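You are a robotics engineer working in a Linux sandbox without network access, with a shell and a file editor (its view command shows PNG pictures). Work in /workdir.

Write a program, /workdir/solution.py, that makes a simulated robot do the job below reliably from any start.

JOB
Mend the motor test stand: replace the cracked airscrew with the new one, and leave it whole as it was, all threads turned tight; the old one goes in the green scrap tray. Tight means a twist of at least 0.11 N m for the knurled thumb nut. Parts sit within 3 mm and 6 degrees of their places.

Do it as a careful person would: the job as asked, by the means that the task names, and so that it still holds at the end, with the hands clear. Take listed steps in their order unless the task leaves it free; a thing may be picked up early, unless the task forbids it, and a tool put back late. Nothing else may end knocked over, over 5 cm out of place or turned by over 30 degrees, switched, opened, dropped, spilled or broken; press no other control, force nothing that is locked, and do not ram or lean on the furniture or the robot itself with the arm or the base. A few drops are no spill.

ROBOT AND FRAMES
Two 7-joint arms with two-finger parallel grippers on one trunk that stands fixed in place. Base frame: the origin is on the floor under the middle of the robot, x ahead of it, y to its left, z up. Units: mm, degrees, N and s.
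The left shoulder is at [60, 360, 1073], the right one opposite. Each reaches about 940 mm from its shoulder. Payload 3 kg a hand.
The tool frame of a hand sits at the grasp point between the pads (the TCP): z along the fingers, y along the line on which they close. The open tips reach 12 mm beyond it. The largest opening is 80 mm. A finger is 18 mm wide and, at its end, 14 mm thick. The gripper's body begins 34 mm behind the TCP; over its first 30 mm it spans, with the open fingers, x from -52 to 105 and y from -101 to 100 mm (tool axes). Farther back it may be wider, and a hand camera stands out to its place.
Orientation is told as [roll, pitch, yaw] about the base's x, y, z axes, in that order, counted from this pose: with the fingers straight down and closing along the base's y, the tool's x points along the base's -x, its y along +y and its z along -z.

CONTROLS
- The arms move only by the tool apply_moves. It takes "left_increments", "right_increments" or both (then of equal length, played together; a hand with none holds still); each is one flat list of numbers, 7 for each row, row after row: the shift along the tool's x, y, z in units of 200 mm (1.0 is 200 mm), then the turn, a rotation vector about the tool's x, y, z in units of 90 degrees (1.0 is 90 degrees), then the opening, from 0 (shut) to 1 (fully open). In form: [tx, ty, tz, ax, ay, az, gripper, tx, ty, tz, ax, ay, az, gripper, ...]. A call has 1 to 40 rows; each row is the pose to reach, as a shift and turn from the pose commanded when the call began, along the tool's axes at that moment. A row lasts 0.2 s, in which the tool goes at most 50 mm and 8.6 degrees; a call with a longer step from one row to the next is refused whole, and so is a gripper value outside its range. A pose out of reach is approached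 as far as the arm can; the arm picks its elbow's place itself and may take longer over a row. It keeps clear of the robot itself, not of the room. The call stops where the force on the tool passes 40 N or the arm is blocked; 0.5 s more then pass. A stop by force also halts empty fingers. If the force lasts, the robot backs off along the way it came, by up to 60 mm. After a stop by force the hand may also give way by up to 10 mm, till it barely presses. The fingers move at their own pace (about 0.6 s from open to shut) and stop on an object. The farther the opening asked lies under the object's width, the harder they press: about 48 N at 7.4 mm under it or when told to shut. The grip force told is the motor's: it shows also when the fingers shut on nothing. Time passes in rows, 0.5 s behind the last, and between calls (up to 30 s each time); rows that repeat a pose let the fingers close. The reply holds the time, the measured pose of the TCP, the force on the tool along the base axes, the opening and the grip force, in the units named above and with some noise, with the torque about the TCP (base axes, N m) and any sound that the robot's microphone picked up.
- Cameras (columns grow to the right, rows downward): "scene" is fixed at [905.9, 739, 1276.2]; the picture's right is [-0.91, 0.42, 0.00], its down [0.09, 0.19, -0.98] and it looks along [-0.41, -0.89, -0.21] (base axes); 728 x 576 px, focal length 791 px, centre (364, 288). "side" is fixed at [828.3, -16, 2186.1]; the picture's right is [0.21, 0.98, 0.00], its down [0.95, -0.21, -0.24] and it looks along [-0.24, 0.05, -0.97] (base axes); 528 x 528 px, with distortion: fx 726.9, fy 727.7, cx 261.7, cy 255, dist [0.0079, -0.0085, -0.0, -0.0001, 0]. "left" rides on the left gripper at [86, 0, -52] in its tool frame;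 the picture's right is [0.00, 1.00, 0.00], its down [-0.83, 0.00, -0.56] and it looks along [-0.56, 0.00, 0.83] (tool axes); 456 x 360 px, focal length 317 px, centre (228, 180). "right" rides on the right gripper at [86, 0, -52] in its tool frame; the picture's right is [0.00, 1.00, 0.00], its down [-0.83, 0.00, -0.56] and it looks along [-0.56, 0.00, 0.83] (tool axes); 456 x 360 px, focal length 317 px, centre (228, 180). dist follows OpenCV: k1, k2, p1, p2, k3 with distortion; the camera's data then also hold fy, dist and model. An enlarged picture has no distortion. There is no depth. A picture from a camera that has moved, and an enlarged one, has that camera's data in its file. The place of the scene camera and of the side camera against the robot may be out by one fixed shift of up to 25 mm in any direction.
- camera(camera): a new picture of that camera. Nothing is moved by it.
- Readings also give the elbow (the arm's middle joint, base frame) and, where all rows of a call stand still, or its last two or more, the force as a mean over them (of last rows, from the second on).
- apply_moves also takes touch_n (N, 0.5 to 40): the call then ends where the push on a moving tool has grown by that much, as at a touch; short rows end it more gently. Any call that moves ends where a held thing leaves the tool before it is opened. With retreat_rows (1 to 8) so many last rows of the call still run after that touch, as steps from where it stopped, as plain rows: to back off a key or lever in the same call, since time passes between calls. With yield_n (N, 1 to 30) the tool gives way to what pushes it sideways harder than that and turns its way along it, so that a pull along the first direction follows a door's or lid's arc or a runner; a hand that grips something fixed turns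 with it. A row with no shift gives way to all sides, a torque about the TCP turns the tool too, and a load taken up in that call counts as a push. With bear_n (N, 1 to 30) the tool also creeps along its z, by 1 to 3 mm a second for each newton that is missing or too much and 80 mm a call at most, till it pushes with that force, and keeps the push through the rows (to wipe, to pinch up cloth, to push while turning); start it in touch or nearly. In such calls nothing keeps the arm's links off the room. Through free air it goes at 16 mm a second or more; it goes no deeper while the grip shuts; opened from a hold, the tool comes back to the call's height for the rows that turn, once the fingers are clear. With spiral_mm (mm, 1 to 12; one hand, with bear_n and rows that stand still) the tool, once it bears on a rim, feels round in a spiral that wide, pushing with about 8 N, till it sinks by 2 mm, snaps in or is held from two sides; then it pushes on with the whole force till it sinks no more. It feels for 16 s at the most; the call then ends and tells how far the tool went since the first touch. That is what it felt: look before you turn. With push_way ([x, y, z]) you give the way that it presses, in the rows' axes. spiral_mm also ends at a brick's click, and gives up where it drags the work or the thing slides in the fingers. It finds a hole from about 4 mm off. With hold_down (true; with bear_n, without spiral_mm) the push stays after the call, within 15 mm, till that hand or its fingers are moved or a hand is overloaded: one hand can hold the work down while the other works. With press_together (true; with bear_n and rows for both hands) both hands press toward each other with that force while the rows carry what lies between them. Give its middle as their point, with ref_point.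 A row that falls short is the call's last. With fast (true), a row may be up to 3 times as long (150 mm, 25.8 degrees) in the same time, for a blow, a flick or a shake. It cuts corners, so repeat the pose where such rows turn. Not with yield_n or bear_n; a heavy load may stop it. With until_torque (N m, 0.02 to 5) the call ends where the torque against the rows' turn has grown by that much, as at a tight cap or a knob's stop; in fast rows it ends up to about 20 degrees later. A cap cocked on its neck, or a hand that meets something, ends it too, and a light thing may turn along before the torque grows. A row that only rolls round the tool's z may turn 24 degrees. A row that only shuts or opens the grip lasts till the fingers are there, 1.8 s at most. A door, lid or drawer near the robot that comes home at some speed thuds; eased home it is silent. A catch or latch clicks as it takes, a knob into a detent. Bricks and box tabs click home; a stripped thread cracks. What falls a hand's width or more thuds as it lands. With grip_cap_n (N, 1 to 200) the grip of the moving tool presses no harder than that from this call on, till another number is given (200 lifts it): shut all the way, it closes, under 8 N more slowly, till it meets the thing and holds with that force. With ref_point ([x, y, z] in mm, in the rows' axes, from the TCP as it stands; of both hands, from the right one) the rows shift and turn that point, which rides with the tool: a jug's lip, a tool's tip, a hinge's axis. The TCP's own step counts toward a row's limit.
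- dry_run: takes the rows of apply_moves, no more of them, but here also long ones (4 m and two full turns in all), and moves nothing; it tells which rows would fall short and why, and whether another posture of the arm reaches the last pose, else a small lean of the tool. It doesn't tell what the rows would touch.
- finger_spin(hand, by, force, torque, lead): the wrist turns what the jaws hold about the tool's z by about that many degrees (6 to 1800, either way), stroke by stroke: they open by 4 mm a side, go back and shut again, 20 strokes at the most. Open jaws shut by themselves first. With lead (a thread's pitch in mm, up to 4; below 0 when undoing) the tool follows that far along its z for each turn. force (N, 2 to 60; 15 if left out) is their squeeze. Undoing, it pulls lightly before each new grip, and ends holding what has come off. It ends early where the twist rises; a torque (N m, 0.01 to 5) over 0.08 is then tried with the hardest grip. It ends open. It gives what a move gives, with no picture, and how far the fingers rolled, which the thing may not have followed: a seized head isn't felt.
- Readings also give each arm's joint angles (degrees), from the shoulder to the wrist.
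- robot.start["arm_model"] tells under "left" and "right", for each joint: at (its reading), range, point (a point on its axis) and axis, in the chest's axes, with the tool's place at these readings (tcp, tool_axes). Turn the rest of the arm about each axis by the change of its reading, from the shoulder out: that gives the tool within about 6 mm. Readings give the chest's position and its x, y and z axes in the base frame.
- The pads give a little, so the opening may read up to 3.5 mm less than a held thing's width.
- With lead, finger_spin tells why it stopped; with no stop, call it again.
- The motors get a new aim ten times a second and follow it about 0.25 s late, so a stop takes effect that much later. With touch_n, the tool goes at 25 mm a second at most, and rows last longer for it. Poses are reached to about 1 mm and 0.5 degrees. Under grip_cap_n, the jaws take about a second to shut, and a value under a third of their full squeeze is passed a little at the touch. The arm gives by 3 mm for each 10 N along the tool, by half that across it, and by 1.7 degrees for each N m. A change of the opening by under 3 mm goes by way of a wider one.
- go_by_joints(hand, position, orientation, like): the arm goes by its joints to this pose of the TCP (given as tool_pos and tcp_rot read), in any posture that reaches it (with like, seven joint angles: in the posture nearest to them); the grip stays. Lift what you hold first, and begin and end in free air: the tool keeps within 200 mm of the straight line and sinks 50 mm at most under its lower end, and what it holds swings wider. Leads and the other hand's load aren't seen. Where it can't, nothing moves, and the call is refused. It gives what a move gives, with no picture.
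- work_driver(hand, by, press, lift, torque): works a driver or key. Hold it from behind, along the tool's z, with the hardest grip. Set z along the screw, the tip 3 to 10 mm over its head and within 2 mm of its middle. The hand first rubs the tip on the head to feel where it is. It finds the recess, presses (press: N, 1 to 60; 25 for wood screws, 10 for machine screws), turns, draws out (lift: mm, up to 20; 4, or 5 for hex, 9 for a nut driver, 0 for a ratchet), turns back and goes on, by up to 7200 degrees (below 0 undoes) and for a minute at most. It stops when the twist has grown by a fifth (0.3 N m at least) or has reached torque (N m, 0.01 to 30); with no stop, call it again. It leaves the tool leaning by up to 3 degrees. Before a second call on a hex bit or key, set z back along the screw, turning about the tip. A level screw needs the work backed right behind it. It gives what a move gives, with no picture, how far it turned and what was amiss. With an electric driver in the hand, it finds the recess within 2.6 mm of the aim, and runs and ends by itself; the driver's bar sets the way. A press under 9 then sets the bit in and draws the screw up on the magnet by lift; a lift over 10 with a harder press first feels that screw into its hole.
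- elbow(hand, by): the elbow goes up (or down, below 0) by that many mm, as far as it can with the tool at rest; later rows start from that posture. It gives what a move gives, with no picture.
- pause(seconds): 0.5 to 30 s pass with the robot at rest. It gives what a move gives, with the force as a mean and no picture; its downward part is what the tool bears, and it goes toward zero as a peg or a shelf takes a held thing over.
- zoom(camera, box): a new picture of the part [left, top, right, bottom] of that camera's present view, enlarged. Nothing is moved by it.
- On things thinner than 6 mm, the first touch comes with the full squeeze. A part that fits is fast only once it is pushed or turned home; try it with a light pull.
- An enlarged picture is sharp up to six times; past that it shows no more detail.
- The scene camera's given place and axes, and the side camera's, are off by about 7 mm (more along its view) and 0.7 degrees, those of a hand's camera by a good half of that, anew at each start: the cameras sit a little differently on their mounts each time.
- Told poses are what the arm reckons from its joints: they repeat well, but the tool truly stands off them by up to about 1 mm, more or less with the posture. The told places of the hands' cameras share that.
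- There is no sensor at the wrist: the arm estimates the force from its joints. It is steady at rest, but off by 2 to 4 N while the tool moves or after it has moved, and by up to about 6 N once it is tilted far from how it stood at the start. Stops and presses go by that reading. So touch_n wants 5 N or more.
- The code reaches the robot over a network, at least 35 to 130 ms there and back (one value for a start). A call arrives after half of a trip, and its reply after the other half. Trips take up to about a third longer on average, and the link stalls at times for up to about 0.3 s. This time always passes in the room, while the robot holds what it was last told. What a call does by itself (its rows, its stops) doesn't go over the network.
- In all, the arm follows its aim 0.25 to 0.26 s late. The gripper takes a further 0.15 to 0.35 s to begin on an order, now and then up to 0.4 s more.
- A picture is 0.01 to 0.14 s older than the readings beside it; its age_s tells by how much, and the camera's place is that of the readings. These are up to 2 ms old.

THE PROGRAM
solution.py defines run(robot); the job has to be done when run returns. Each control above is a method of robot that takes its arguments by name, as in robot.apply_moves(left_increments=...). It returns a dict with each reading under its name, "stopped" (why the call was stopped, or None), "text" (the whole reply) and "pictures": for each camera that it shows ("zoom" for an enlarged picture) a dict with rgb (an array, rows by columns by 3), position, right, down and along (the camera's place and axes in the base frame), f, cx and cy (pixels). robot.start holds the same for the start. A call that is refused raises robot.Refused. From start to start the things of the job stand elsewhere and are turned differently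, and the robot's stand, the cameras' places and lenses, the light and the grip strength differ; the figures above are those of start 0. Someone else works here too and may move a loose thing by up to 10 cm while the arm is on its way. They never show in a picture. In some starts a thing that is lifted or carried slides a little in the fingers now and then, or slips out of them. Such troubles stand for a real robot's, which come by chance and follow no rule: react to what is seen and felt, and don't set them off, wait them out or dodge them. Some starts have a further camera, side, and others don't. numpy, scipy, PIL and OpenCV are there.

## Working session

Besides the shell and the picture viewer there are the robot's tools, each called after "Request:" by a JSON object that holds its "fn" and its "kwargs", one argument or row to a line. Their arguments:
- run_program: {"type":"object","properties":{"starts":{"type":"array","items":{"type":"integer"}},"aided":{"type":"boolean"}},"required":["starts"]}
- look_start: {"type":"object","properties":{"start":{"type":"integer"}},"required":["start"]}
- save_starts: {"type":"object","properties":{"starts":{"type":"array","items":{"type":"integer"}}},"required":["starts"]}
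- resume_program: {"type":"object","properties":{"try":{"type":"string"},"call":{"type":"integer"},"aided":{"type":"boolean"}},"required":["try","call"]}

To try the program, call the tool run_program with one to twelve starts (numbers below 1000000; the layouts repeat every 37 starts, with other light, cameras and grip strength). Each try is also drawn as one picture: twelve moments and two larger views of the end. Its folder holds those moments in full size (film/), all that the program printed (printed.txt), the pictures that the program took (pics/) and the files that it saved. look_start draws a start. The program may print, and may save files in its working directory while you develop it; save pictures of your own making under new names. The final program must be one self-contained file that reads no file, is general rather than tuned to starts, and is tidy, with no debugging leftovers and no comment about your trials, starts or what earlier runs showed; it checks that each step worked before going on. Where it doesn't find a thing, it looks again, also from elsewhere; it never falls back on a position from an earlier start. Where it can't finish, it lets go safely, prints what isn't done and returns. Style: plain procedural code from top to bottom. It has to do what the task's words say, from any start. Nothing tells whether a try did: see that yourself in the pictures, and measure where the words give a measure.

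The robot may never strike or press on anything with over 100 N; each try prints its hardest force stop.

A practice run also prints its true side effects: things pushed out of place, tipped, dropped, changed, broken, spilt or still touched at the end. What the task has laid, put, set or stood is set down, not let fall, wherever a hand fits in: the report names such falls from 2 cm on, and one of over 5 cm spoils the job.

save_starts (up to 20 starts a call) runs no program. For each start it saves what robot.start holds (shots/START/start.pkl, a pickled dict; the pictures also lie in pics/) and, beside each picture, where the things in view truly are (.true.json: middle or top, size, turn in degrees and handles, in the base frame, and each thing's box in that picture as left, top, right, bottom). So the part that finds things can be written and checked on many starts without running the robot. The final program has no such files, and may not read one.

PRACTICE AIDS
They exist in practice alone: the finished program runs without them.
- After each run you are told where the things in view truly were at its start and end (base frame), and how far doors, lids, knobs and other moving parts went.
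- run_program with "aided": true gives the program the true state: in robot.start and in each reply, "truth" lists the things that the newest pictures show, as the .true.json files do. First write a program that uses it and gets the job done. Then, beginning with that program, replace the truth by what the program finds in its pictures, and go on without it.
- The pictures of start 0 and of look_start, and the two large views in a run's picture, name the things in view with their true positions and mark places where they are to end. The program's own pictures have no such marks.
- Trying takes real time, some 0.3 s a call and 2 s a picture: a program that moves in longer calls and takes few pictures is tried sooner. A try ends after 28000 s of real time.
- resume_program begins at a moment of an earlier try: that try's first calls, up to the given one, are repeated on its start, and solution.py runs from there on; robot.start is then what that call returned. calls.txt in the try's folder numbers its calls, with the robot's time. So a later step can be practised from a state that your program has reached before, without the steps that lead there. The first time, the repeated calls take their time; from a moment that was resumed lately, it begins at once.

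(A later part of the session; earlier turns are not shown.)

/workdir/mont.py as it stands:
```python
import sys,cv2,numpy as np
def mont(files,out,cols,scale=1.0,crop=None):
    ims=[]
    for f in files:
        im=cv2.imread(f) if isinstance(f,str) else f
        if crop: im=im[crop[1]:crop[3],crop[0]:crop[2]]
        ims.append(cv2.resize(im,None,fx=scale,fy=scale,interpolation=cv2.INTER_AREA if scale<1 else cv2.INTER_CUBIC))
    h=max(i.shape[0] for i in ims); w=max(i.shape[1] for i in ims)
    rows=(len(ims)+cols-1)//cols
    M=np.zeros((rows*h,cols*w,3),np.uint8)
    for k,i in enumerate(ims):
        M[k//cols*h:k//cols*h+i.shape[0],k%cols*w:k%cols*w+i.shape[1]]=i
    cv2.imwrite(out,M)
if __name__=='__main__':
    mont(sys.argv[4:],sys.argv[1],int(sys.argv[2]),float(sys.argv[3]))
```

View /workdir/v/side.png

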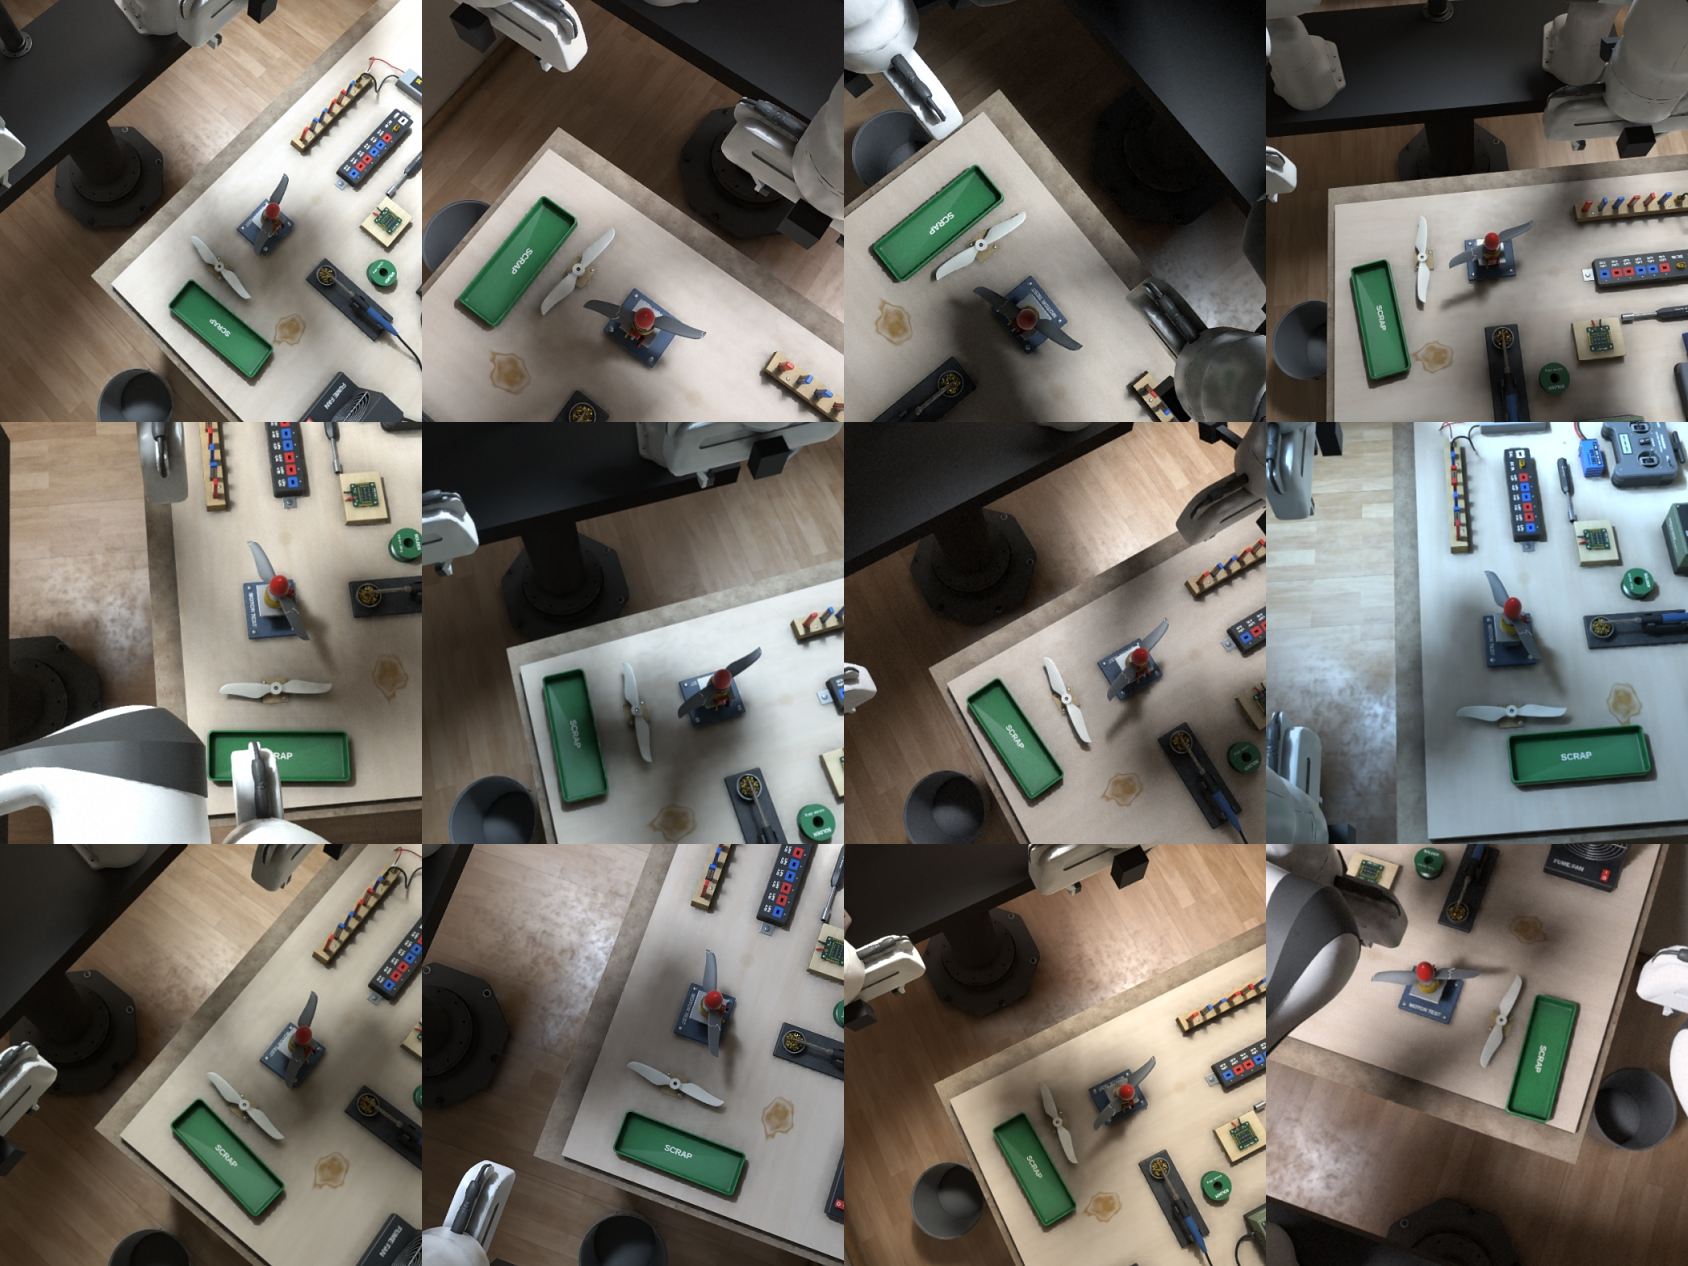

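View /workdir/v/scene.png

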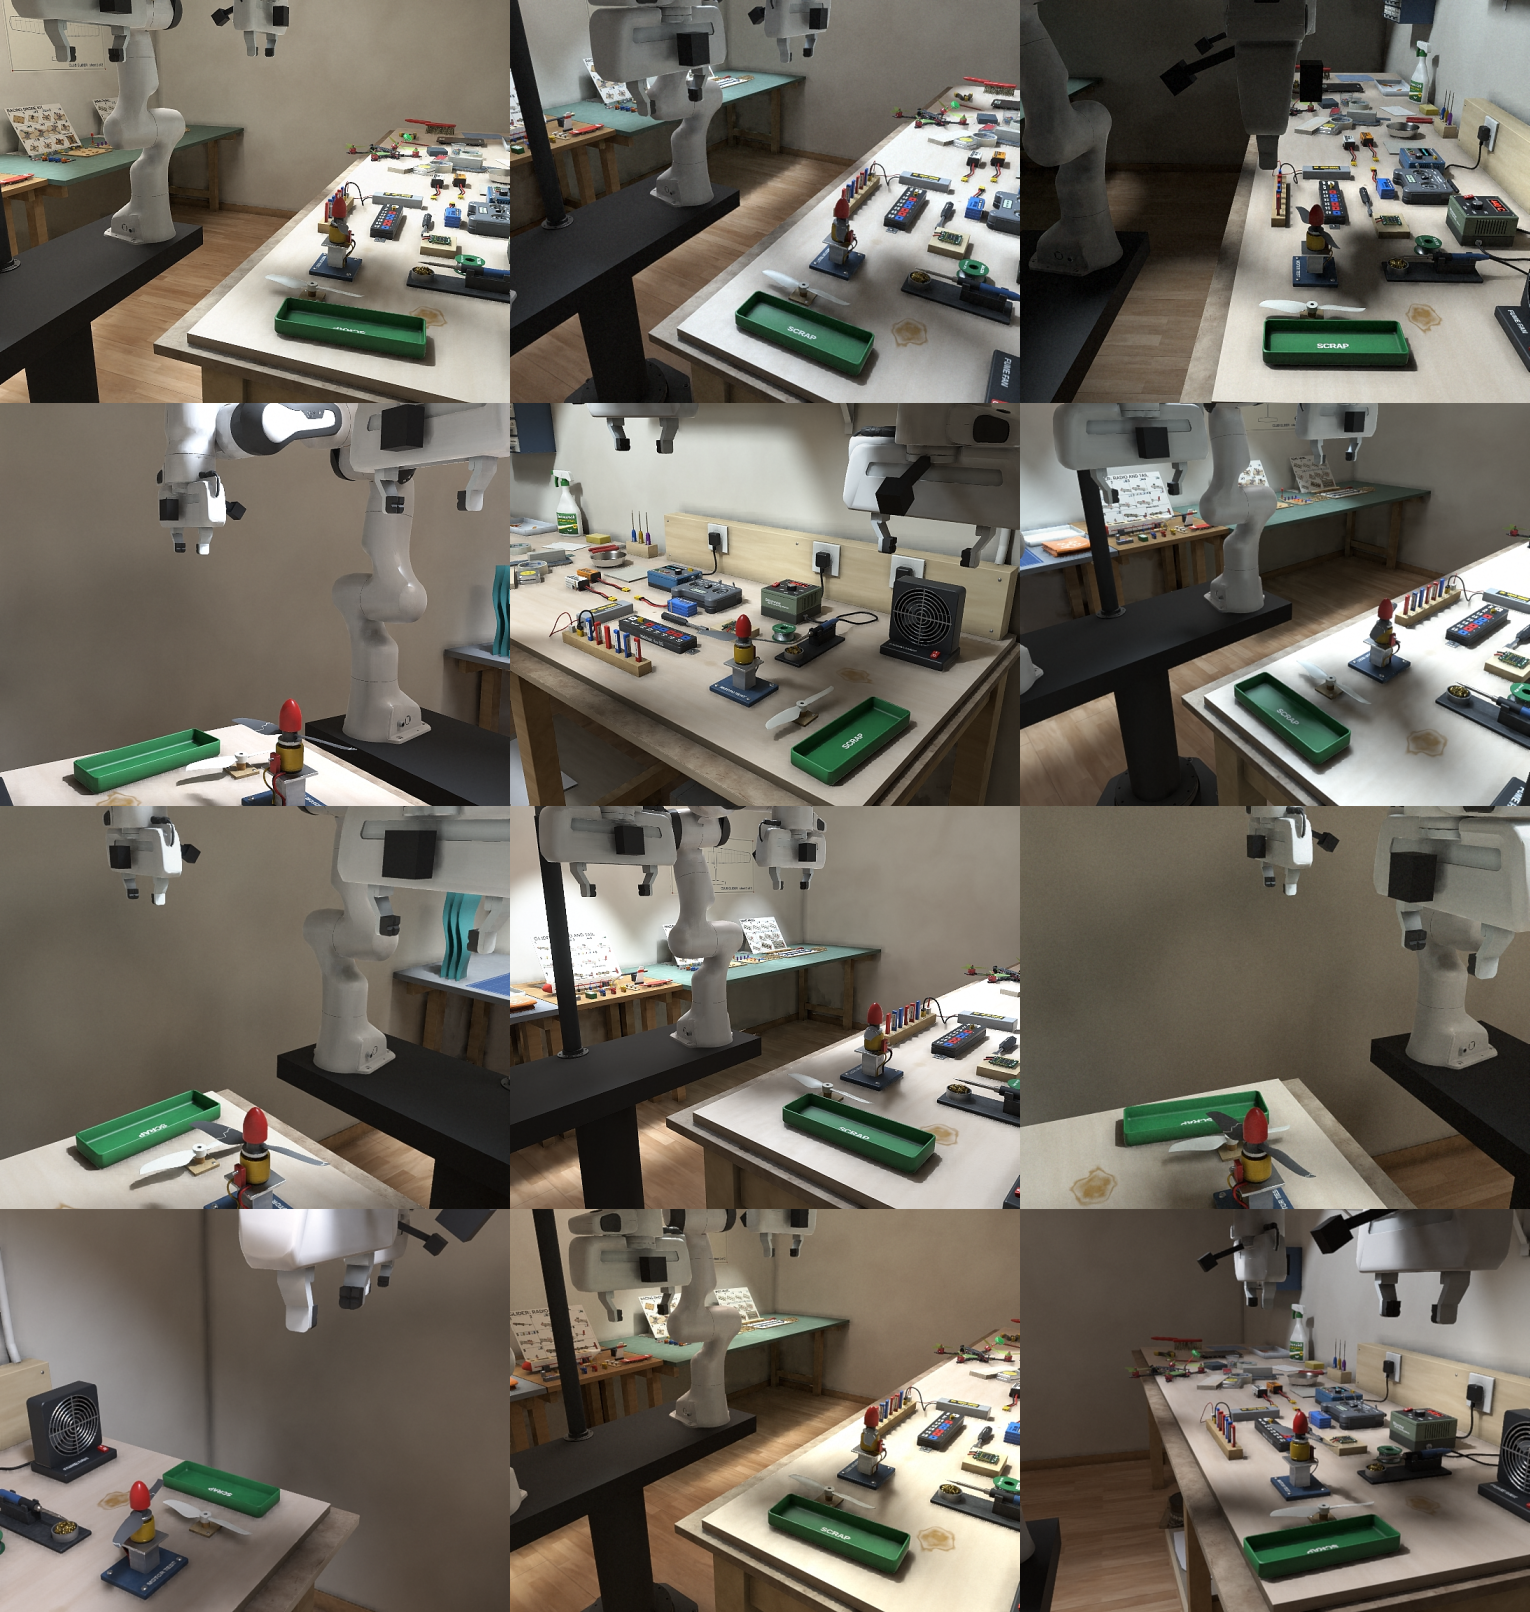

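```bash
cd /workdir; cat > lib.py <<'E'
import numpy as np, cv2, pickle
from scipy.spatial.transform import Rotation as Rot
R0=np.diag([-1.,1,-1])
def ori(yaw=0,pitch=0,roll=0): return Rot.from_euler('xyz',[roll,pitch,yaw],degrees=True).as_matrix()@R0
class S: pass
def init(robot):
    S.r=robot; S.last=robot.start; S.grip={h:robot.start[h+'_opening']/80 for h in('left','right')}
    S.grip={h:min(1,max(0,g)) for h,g in S.grip.items()}
def pose(h):
    r=S.last; ro=r[h+'_tcp_rot']
    return np.array(r[h+'_tool_pos'],float), ori(ro[2],ro[1],ro[0])
def show(tag,h):
    r=S.last
    print(tag,'t',r['t'],'pos',r[h+'_tool_pos'],'rot',r[h+'_tcp_rot'],'F',r[h+'_contact_force'],'T',r[h+'_torque'],'open',r[h+'_opening'],'gf',r[h+'_grip_force'],'stop',r['stopped'],'j',r[h+'_joint angles'])
    extra=[l for l in r['text'].split('\n') if not l.startswith(('left_','right_','t:','chest'))]
    if extra: print('   ',extra)
def move(h,p=None,R=None,g=None,step=40,astep=8,hold=0,tag='mv',**kw):
    p0,Rc=pose(h)
    p=p0 if p is None else np.array(p,float); R=Rc if R is None else R
    if g is not None: S.grip[h]=g/80
    d=Rc.T@(p-p0); rv=Rot.from_matrix(Rc.T@R).as_rotvec(degrees=True)
    n=int(max(1,np.ceil(np.linalg.norm(d)/step),np.ceil(np.linalg.norm(rv)/astep)))
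    rows=[]
    for k in list(range(1,n+1))+[n]*hold:
        rows+=list(d*k/n/200)+list(rv*k/n/90)+[S.grip[h]]
    S.last=S.r.apply_moves(**{h+'_increments':[float(x) for x in rows]},**kw)
    show(tag,h); return S.last
def proj(c,P):
    d=np.asarray(P,float)-c['position']
    z=d@c['along']
    return np.stack([c['cx']+c['f']*(d@c['right'])/z, c['cy']+c['f']*(d@c['down'])/z],-1)
def save(name,c):
    cv2.imwrite(name+'.png',c['rgb'][:,:,::-1]); pickle.dump(c,open(name+'.pkl','wb'))
def cam(h,name=None):
    r=S.r.camera(camera=h); c=r['pictures'][h]
    if name: save(name,c)
    return c
def zoom(h,c,P,half,name=None):
    u,v=proj(c,P); H,W=c['rgb'].shape[:2]
    u=min(max(u,half),W-half); v=min(max(v,half),H-half)
    r=S.r.zoom(camera=h,box=[int(u-half),int(v-half),int(u+half),int(v+half)]); z=r['pictures']['zoom']
    if name: save(name,z)
    return z
E
cat > mk.sh <<'E'
#!/bin/bash
cat lib.py $1 > solution.py
E
chmod +x mk.sh
cat > e1.py <<'E'
def run(robot):
    init(robot)
    print(robot.start.keys())
    print(robot.start.get('truth'))
    X,Y=610,155
    c=robot.start['pictures']['scene']
    z=zoom('scene',c,[X,Y,970],60,'z_scene')
    print({k:(v if k!='rgb' else v.shape) for k,v in z.items()})
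    zoom('scene',c,[X-10,Y-135,890],60,'z_scene_new')
    move('left',[X-60,Y,1080],ori(0,0))
    print(S.last.keys(), S.last['pictures'].keys())
    move('left',[X-70,Y,1010],ori(0,-40))
    c=cam('left','a'); z=zoom('left',c,[X,Y,970],70,'za')
    print({k:(v if k!='rgb' else v.shape) for k,v in z.items()})
    move('left',[X-80,Y,1100],ori(0,0))
    move('left',[X-60,Y+100,1200],ori(0,0))
    move('right',[X-10,Y-135,1100],ori(0,0))
    move('right',[X-10,Y-135,960],ori(0,0))
    c=cam('right','b'); zoom('right',c,[X-10,Y-135,890],60,'zb')
    move('right',[X-40,Y-135,940],ori(0,-30))
    c=cam('right','c'); zoom('right',c,[X-10,Y-135,890],60,'zc')
    print(S.last.get('truth'))
E
./mk.sh e1.py
```

```text
(no output)
```

Request:
{"fn": "run_program", "kwargs": {
  "starts": [0],
  "aided": true
}}

```text
start 0: the program ran to its end; ended at 12 s after 15 calls; force stops 0; side effects: none; picture: runs/003_start0/film.png
truly, at the start (base frame, mm): new airscrew middle [600.0, 20.0, 890.0], turned 0.0 degrees; spinner middle [610.0, 155.0, 998.0], turned -90.0 degrees; cracked airscrew middle [610.0, 155.0, 971.0], turned -65.0 degrees; green scrap tray top [697.0, -78.0, 872.0], turned -90.0 degrees; scrap tray middle [697.0, -78.0, 880.0], turned -90.0 degrees; speed controller board middle [790.0, 340.0, 882.0], turned -90.0 degrees; brass wool ball middle [770.0, 160.0, 888.0], turned -90.0 degrees
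truly, at the end (base frame, mm): new airscrew middle [600.0, 20.0, 890.0], turned 0.0 degrees; knurled thumb nut middle [610.0, 155.0, 984.0], turned -90.0 degrees; spinner middle [610.0, 155.0, 998.0], turned -90.0 degrees; cracked airscrew middle [610.0, 155.0, 971.0], turned -65.0 degrees; green scrap tray top [697.0, -78.0, 872.0], turned -90.0 degrees; scrap tray middle [697.0, -78.0, 880.0], turned -90.0 degrees; brass wool ball middle [770.0, 160.0, 888.0], turned -90.0 degrees; soldering iron stand middle [835.0, 160.0, 889.0], turned -90.0 degrees; soldering iron middle [849.0, 160.0, 907.0], turned -90.0 degrees; solder reel middle [850.0, 245.0, 880.0], turned -90.0 degrees; fume fan switch middle [925.0, -75.0, 892.0], turned to -12.0 degrees (shut -12.0, open 12.0); speed controller board middle [790.0, 340.0, 882.0], turned -90.0 degrees; fume fan middle [959.0, -30.0, 946.0], turned -90.0 degrees; fan rotor middle [969.0, -30.0, 956.0], turned to 0.0 degrees (shut 0.0, open 360.0)
truly, parts that move: fume fan switch turns from -12 (shut) to 12 (open) degrees: -12 at the start, -12 to -12 on the way, -12 at the end; fan rotor turns from 0 (shut) to 360 (open) degrees: 0 at the start, 0 to 0 on the way, 0 at the end
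 [1.6, -1.1, 1.0] T [0.05, 0.14, 0.0] open 79.9 gf 0.0 stop None j [25.7, 26.2, 10.9, 99.6, -5.8, 54.8, 38.8]
    ["right joints allow a turn about the tool's z of: [90.0, -270.0]"]
mv t 12.2 pos [570.7, 19.6, 939.9] rot [0.0, -30.0, -0.3] F [2.0, 0.0, 0.4] T [-0.07, 0.36, -0.18] open 79.9 gf 0.0 stop None j [42.2, 18.1, -5.6, 121.4, -46.0, 22.5, 77.7]
    ["right joints allow a turn about the tool's z of: [120.0, -290.0]"]
[{'name': 'new airscrew', 'centre': [600.0, 20.0, 890.0], 'size': [178.0, 27.0, 11.0], 'yaw': 0.0, 'tilt': 0, 'foot_top_z': [885.0, 896.0]}, {'name': 'knurled thumb nut', 'centre': [610.0, 155.0, 984.0], 'size': [20.0, 19.0, 14.0], 'yaw': -90.0, 'tilt': 0, 'foot_top_z': [977.0, 991.0]}, {'name': 'spinner', 'centre': [610.0, 155.0, 998.0], 'size': [28.0, 27.0, 37.0], 'yaw': -90.0, 'tilt': 0, 'foot_top_z': [979.0, 1016.0]}, {'name': 'cracked airscrew', 'centre': [610.0, 155.0, 971.0], 'size': [178.0, 27.0, 11.0], 'yaw': -65.0, 'tilt': 0, 'foot_top_z': [966.0, 977.0]}, {'name': 'green scrap tray', 'top': [697.0, -78.0, 872.0], 'size': [68.0, 208.0], 'yaw': -90.0}, {'name': 'scrap tray', 'centre': [697.0, -78.0, 880.0], 'size': [75.0, 215.0, 25.0], 'yaw': -90.0, 'tilt': 0, 'foot_top_z': [868.0, 893.0]}, {'name': 'brass wool ball', 'centre': [770.0, 160.0, 888.0], 'size': [33.0, 33.0, 21.0], 'yaw': -90.0, 'tilt': 0, 'foot_top_z': [878.0, 899.0]}, {'name': 'soldering iron stand', 'centre': [835.0, 160.0, 889.0], 'size': [64.0, 180.0, 43.0], 'yaw': -90.0, 'tilt': 0, 'foot_top_z': [868.0, 911.0]}, {'name': 'soldering iron', 'centre': [849.0, 160.0, 907.0], 'size': [16.0, 180.0, 14.0], 'yaw': -90.0, 'tilt': 0, 'foot_top_z': [900.0, 914.0]}, {'name': 'solder reel', 'centre': [850.0, 245.0, 880.0], 'size': [54.0, 54.0, 24.0], 'yaw': -90.0, 'tilt': 0, 'foot_top_z':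 [868.0, 892.0]}, {'name': 'fume fan switch', 'centre': [925.0, -75.0, 892.0], 'handles': [[925.0, -75.0, 896.0]], 'moves': 'turns', 'axis': [0.0, 1.0, 0.0], 'pivot': [926.0, -75.0, 890.0], 'now': -12.0, 'shut_open': [-12.0, 12.0]}, {'name': 'speed controller board', 'centre': [790.0, 340.0, 882.0], 'size': [90.0, 70.0, 27.0], 'yaw': -90.0, 'tilt': 0, 'foot_top_z': [868.0, 895.0]}, {'name': 'fume fan', 'centre': [959.0, -30.0, 946.0], 'size': [136.0, 102.0, 156.0], 'yaw': -90.0, 'tilt': 0, 'foot_top_z': [868.0, 1024.0]}, {'name': 'fan rotor', 'centre': [969.0, -30.0, 956.0], 'moves': 'turns', 'axis': [1.0, 0.0, 0.0], 'pivot': [970.0, -30.0, 956.0], 'now': 0.0, 'shut_open': [0.0, 360.0]}]
```

```bash
cd /workdir; ls -R runs/003_start0; cut -c1-400 runs/003_start0/printed.txt; cat runs/003_start0/calls.txt | cut -c1-200
```

```text
runs/003_start0:
a.pkl
a.png
b.pkl
b.png
c.pkl
c.png
calls.txt
film
film.png
pics
printed.txt
solution.py
z_scene.pkl
z_scene.png
z_scene_new.pkl
z_scene_new.png
za.pkl
za.png
zb.pkl
zb.png
zc.pkl
zc.png

runs/003_start0/film:
00_0s.png
01_0s.png
02_6s.png
03_6s.png
04_6s.png
05_6s.png
06_12s.png
07_12s.png
08_12s.png
09_12s.png
10_12s.png
11_12s.png

runs/003_start0/pics:
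000_left.json
000_left.png
000_right.json
000_right.png
000_scene.json
000_scene.png
000_side.json
000_side.png
001_zoom.json
001_zoom.png
002_zoom.json
002_zoom.png
005_left.json
005_left.png
006_zoom.json
006_zoom.png
012_right.json
012_right.png
013_zoom.json
013_zoom.png
016_right.json
016_right.png
017_zoom.json
017_zoom.png
dict_keys(['stopped', 'text', 't', 'left_tool_pos', 'left_tcp_rot', 'left_contact_force', 'left_torque', 'left_opening', 'left_grip_force', 'left_joint angles', 'left_elbow', 'right_tool_pos', 'right_tcp_rot', 'right_contact_force', 'right_torque', 'right_opening', 'right_grip_force', 'right_joint angles', 'right_elbow', 'chest position', 'chest axes', 'truth', 'pictures', 'arm_model'])
[{'name': 'new airscrew', 'centre': [600.0, 20.0, 890.0], 'size': [178.0, 27.0, 11.0], 'yaw': 0.0, 'tilt': 0, 'foot_top_z': [885.0, 896.0]}, {'name': 'spinner', 'centre': [610.0, 155.0, 998.0], 'size': [28.0, 27.0, 37.0], 'yaw': -90.0, 'tilt': 0, 'foot_top_z': [979.0, 1016.0]}, {'name': 'cracked airscrew', 'centre': [610.0, 155.0, 971.0], 'size': [178.0, 27.0, 11.0], 'yaw': -65.0, 'tilt': 0, 'foot
{'position': array([ 905.9,  739. , 1276.2]), 'right': array([-0.9059,  0.4236,  0.    ]), 'down': array([ 0.0885,  0.1893, -0.9779]), 'along': array([-0.4142, -0.8859, -0.209 ]), 'f': 3798.1, 'cx': 253.6, 'cy': -585.6, 'age_s': 0.049, 'rgb': (576, 728, 3)}
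mv t 2.2 pos [550.3, 155.0, 1080.6] rot [0.0, 0.0, 0.0] F [0.7, -1.8, -0.1] T [0.1, 0.07, 0.01] open 79.9 gf 0.1 stop None j [10.6, -3.2, 11.9, 120.9, 0.7, 62.2, 22.2]
    ["left joints allow a turn about the tool's z of: [230.0, -90.0]"]
dict_keys(['stopped', 'text', 't', 'left_tool_pos', 'left_tcp_rot', 'left_contact_force', 'left_torque', 'left_opening', 'left_grip_force', 'left_joint angles', 'left_elbow', 'right_tool_pos', 'right_tcp_rot', 'right_contact_force', 'right_torque', 'right_opening', 'right_grip_force', 'right_joint angles', 'right_elbow', "left joints allow a turn about the tool's z of", 'chest position', 'chest ax
mv t 4.1 pos [539.8, 154.7, 1009.6] rot [-0.3, -40.1, 0.1] F [-1.4, -0.9, 0.0] T [0.08, -0.23, 0.14] open 79.9 gf 0.0 stop None j [-10.2, -7.6, 28.4, 145.2, -69.8, 9.0, 85.8]
    ["left joints allow a turn about the tool's z of: [290.0, -140.0]"]
{'position': array([439.5, 155.2, 995.2]), 'right': array([ 9.0e-04,  1.0e+00, -2.7e-03]), 'down': array([0.2714, 0.0023, 0.9625]), 'along': array([ 0.9625, -0.0016, -0.2714]), 'f': 815.0, 'cx': 228.0, 'cy': 77.1, 'age_s': 0.031, 'rgb': (360, 456, 3)}
mv t 6.3 pos [530.1, 154.8, 1099.8] rot [0.1, 0.2, -0.1] F [0.0, -2.1, -0.7] T [0.35, 0.08, 0.03] open 79.9 gf 0.1 stop None j [12.7, -7.1, 10.5, 122.3, 1.4, 65.0, 22.5]
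    ["left joints allow a turn about the tool's z of: [230.0, -90.0]"]
mv t 7.6 pos [550.0, 255.2, 1200.3] rot [0.1, 0.1, 0.0] F [0.2, -0.4, 0.7] T [0.16, -0.01, 0.07] open 79.9 gf 0.0 stop None j [7.8, -11.0, 3.9, 111.9, 0.7, 79.3, 11.4]
    ["left joints allow a turn about the tool's z of: [220.0, -110.0]"]
mv t 9.4 pos [599.8, 19.9, 1100.6] rot [-0.1, 0.0, -0.1] F [0.8, -1.1, 0.1] T [-0.07, 0.08, -0.24] open 79.9 gf 0.2 stop None j [25.4, 19.5, 11.7, 88.4, -4.2, 72.6, 37.7]
    ["right joints allow a turn about the tool's z of: [80.0, -270.0]"]
mv t 10.7 pos [599.3, 20.8, 959.3] rot [0.0, 0.0, 0.0] F [1.6, -1.1, 1.0] T [0.05, 0.14, 0.0] open 79.9 gf 0.0 stop None j [25.7, 26.2, 10.9, 99.6, -5.8, 54.8, 38.8]
    ["right joints allow a turn about the tool's z of: [90.0, -270.0]"]
mv t 12.2 pos [570.7, 19.6, 939.9] rot [0.0, -30.0, -0.3] F [2.0, 0.0, 0.4] T [-0.07, 0.36, -0.18] open 79.9 gf 0.0 stop None j [42.2, 18.1, -5.6, 121.4, -46.0, 22.5, 77.7]
    ["right joints allow a turn about the tool's z of: [120.0, -290.0]"]
[{'name': 'new airscrew', 'centre': [600.0, 20.0, 890.0], 'size': [178.0, 27.0, 11.0], 'yaw': 0.0, 'tilt': 0, 'foot_top_z': [885.0, 896.0]}, {'name': 'knurled thumb nut', 'centre': [610.0, 155.0, 984.0], 'size': [20.0, 19.0, 14.0], 'yaw': -90.0, 'tilt': 0, 'foot_top_z': [977.0, 991.0]}, {'name': 'spinner', 'centre': [610.0, 155.0, 998.0], 'size': [28.0, 27.0, 37.0], 'yaw': -90.0, 'tilt': 0, 'foot_
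1 0.1 s zoom
2 0.2 s zoom
3 2.2 s apply_moves
4 4.1 s apply_moves
5 4.2 s camera
6 4.2 s zoom
7 6.3 s apply_moves
8 7.6 s apply_moves
9 9.4 s apply_moves
10 10.7 s apply_moves
11 10.8 s camera
12 10.9 s zoom
13 12.2 s apply_moves
14 12.3 s camera
15 12.4 s zoom
```

```bash
cd /workdir; R=runs/003_start0; python3 mont.py v/m.png 2 1.5 $R/a.png $R/za.png $R/b.png $R/zb.png $R/c.png $R/zc.png;  python3 mont.py v/m2.png 2 1 $R/z_scene.png $R/z_scene_new.png; grep -o "'name': '[a-z ]*'" $R/printed.txt | sort -u
```

```text
'name': 'brass wool ball'
'name': 'cracked airscrew'
'name': 'fan rotor'
'name': 'fume fan switch'
'name': 'fume fan'
'name': 'green scrap tray'
'name': 'knurled thumb nut'
'name': 'new airscrew'
'name': 'scrap tray'
'name': 'solder reel'
'name': 'soldering iron stand'
'name': 'soldering iron'
'name': 'speed controller board'
'name': 'spinner'
```

View /workdir/v/m.png

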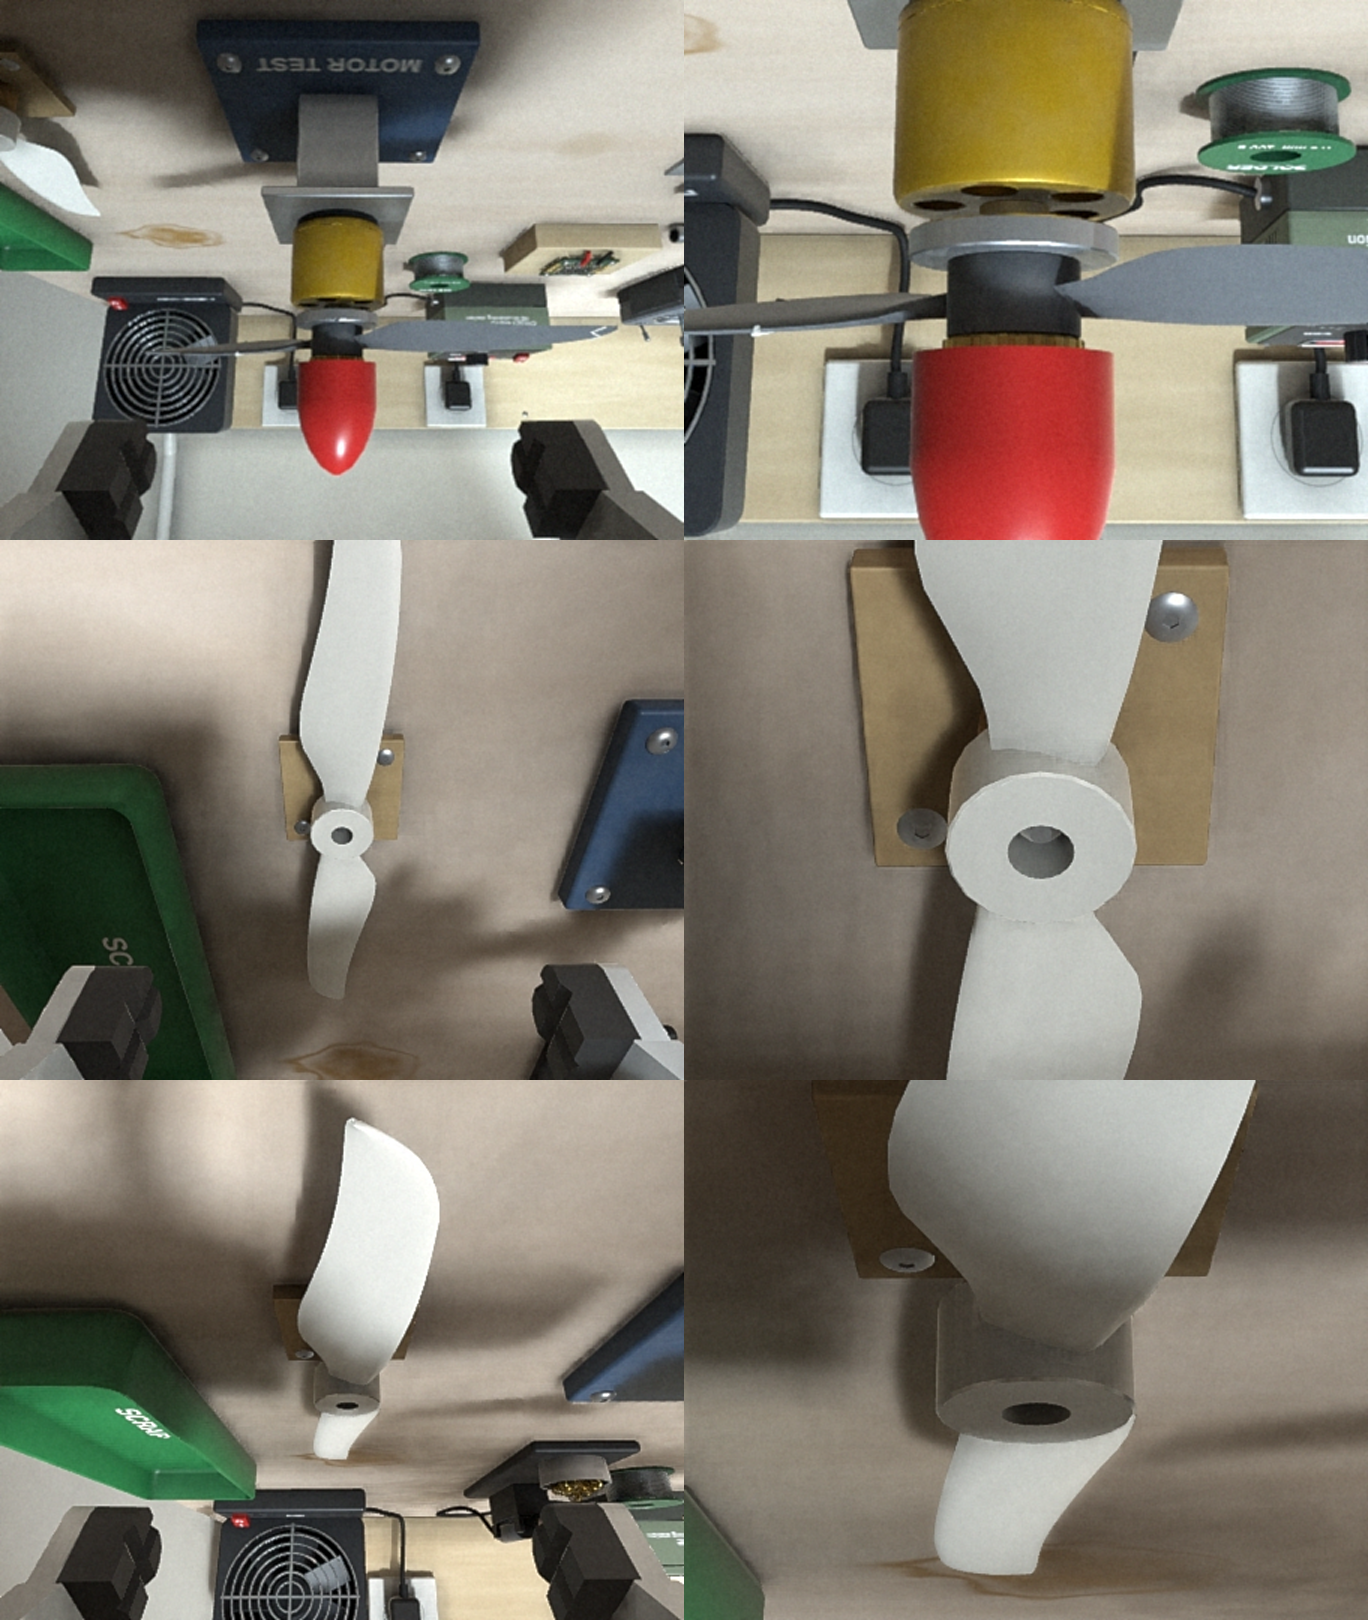

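View /workdir/v/m2.png

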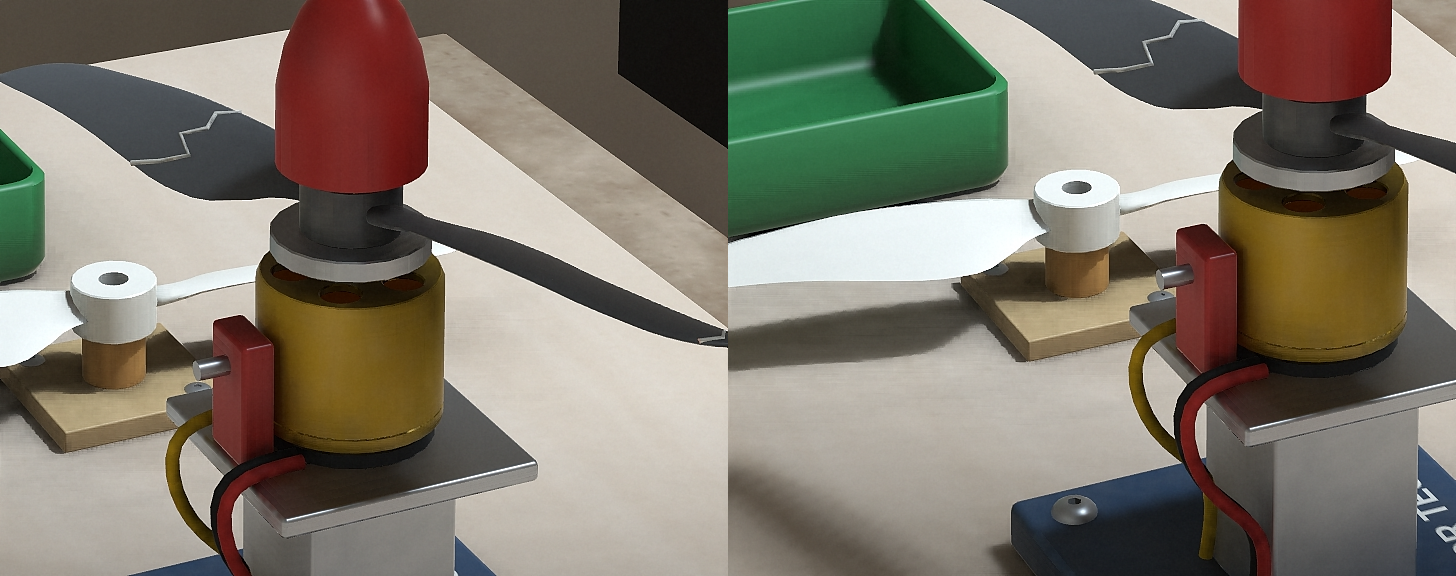

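```bash
cd /workdir; cat >> lib.py <<'E'
def truth(names=('spinner','knurled thumb nut','new airscrew','cracked airscrew')):
    for t in S.last.get('truth',[]):
        if t['name'] in names or 'washer' in t['name']: print('      TRUE',{k:v for k,v in t.items() if k!='box'})
def call(name,h,**kw):
    S.last=getattr(S.r,name)(hand=h,**kw); show(name,h); return S.last
def shot(name,P,half=60,c='scene'):
    z=zoom(c,S.scene,P,half,name)
E
cat > e2.py <<'E'
def run(robot):
    init(robot); S.scene=robot.start['pictures']['scene']
    X,Y=610,155; h='left'
    move(h,[X,Y,1060],ori(0,0),g=50)
    cam(h,'a')
    move(h,[X,Y,994],ori(0,0),g=50,hold=2)
    move(h,g=0,hold=3,grip_cap_n=25)
    cam(h,'b')
    p,R=pose(h)
    for k in range(8):
        move(h,p+[0,0,2*k+2],R,hold=3,step=2); truth()
    move(h,p+[0,0,60],R,hold=3,step=5); truth()
    shot('s1',[X,Y,1000])
    cam(h,'c')
    move(h,[X,Y+100,1100],ori(0,0))
    shot('s2',[X,Y,980],30)
    move('right',[X-70,Y-10,1030],ori(0,-30))
    c=cam('right','d'); zoom('right',c,[X,Y,985],40,'zd')
E
./mk.sh e2.py
```

```text
(no output)
```

Request:
{"fn": "run_program", "kwargs": {
  "starts": [0],
  "aided": true
}}

```text
start 0: the program ran to its end; ended at 25 s after 21 calls; force stops 0; side effects: test spinner is still touched; picture: runs/004_start0/film.png
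truly, at the start (base frame, mm): new airscrew middle [600.0, 20.0, 890.0], turned 0.0 degrees; spinner middle [610.0, 155.0, 998.0], turned -90.0 degrees; cracked airscrew middle [610.0, 155.0, 971.0], turned -65.0 degrees; green scrap tray top [697.0, -78.0, 872.0], turned -90.0 degrees; scrap tray middle [697.0, -78.0, 880.0], turned -90.0 degrees; speed controller board middle [790.0, 340.0, 882.0], turned -90.0 degrees; brass wool ball middle [770.0, 160.0, 888.0], turned -90.0 degrees
truly, at the end (base frame, mm): new airscrew middle [600.0, 20.0, 890.0], turned 0.0 degrees; knurled thumb nut middle [610.0, 155.0, 984.0], turned -90.0 degrees; spinner middle [611.0, 255.0, 1104.0], turned -90.0 degrees; cracked airscrew middle [610.0, 155.0, 971.0], turned -65.0 degrees; green scrap tray top [697.0, -78.0, 872.0], turned -90.0 degrees; brass wool ball middle [770.0, 160.0, 888.0], turned -90.0 degrees; speed controller board middle [790.0, 340.0, 882.0], turned -90.0 degrees; scrap tray middle [697.0, -78.0, 880.0], turned -90.0 degrees; solder reel middle [850.0, 245.0, 880.0], turned -90.0 degrees; soldering iron stand middle [835.0, 160.0, 889.0], turned -90.0 degrees; soldering iron middle [849.0, 160.0, 907.0], turned -90.0 degrees; nut driver middle [755.0, 470.0, 877.0], turned 180.0 degrees; temperature dial middle [961.0, 306.0, 948.0], turned to 0.0 degrees (shut 0.0, open 240.0); soldering station switch middle [961.0, 354.0, 944.0], turned to -12.0 degrees (shut -12.0, open 12.0); soldering station middle [980.0, 320.0, 904.0], turned -90.0 degrees
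truly, parts that move: temperature dial turns from 0 (shut) to 240 (open) degrees: 0 at the start, 0 to 0 on the way, 0 at the end; fan rotor turns from 0 (shut) to 360 (open) degrees: 0 at the start, 0 to 0 on the way, 0 at the end; soldering station switch turns from -12 (shut) to 12 (open) degrees: -12 at the start, -12 to -12 on the way, -12 at the end; fume fan switch turns from -12 (shut) to 12 (open) degrees: -12 at the start, -12 to -12 on the way, -12 at the end
4, 0.01] open 27.4 gf 23.6 stop None j [10.7, 10.4, 10.2, 115.1, -2.2, 54.7, 22.0]
    ["left joints allow a turn about the tool's z of: [230.0, -100.0]"]
      TRUE {'name': 'new airscrew', 'centre': [600.0, 20.0, 890.0], 'size': [178.0, 27.0, 11.0], 'yaw': 0.0, 'tilt': 0, 'foot_top_z': [885.0, 896.0]}
      TRUE {'name': 'spinner', 'centre': [610.0, 155.0, 1012.0], 'size': [28.0, 27.0, 37.0], 'yaw': -90.0, 'tilt': 0, 'foot_top_z': [993.0, 1030.0]}
      TRUE {'name': 'cracked airscrew', 'centre': [610.0, 155.0, 971.0], 'size': [178.0, 27.0, 11.0], 'yaw': -65.0, 'tilt': 0, 'foot_top_z': [966.0, 977.0]}
mv t 17.9 pos [609.5, 155.2, 1009.7] rot [0.0, 0.0, 0.1] F [0.0, -2.1, 0.2] T [0.28, 0.08, 0.0] open 27.4 gf 23.1 stop None j [10.7, 10.3, 10.2, 114.9, -2.2, 54.9, 22.0]
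    ["left joints allow a turn about the tool's z of: [230.0, -100.0]"]
      TRUE {'name': 'new airscrew', 'centre': [600.0, 20.0, 890.0], 'size': [178.0, 27.0, 11.0], 'yaw': 0.0, 'tilt': 0, 'foot_top_z': [885.0, 896.0]}
      TRUE {'name': 'spinner', 'centre': [610.0, 155.0, 1014.0], 'size': [28.0, 27.0, 37.0], 'yaw': -90.0, 'tilt': 0, 'foot_top_z': [995.0, 1032.0]}
      TRUE {'name': 'cracked airscrew', 'centre': [610.0, 155.0, 971.0], 'size': [178.0, 27.0, 11.0], 'yaw': -65.0, 'tilt': 0, 'foot_top_z': [966.0, 977.0]}
mv t 20.9 pos [609.3, 155.1, 1053.0] rot [0.0, 0.0, 0.0] F [-1.5, -0.8, 0.0] T [0.14, -0.19, 0.08] open 27.4 gf 23.3 stop None j [10.6, 7.6, 10.3, 111.8, -1.5, 60.8, 21.6]
    ["left joints allow a turn about the tool's z of: [230.0, -100.0]"]
      TRUE {'name': 'new airscrew', 'centre': [600.0, 20.0, 890.0], 'size': [178.0, 27.0, 11.0], 'yaw': 0.0, 'tilt': 0, 'foot_top_z': [885.0, 896.0]}
      TRUE {'name': 'spinner', 'centre': [610.0, 155.0, 1057.0], 'size': [28.0, 27.0, 37.0], 'yaw': -90.0, 'tilt': 0, 'foot_top_z': [1039.0, 1076.0]}
      TRUE {'name': 'cracked airscrew', 'centre': [610.0, 155.0, 971.0], 'size': [178.0, 27.0, 11.0], 'yaw': -65.0, 'tilt': 0, 'foot_top_z': [966.0, 977.0]}
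mv t 22.3 pos [610.2, 254.8, 1099.9] rot [-0.1, 0.0, 0.1] F [0.7, -2.3, 0.6] T [0.38, 0.02, -0.03] open 27.4 gf 23.1 stop None j [5.0, 0.9, 5.8, 113.0, 0.0, 66.0, 10.9]
    ["left joints allow a turn about the tool's z of: [220.0, -100.0]"]
mv t 24.9 pos [539.4, 145.4, 1030.0] rot [-0.1, -29.8, -0.2] F [0.3, -0.3, 0.8] T [-0.09, 0.11, -0.17] open 79.9 gf 0.1 stop None j [38.2, 20.7, 13.2, 103.0, -40.7, 44.1, 76.7]
    ["right joints allow a turn about the tool's z of: [40.0, -290.0]"]
```

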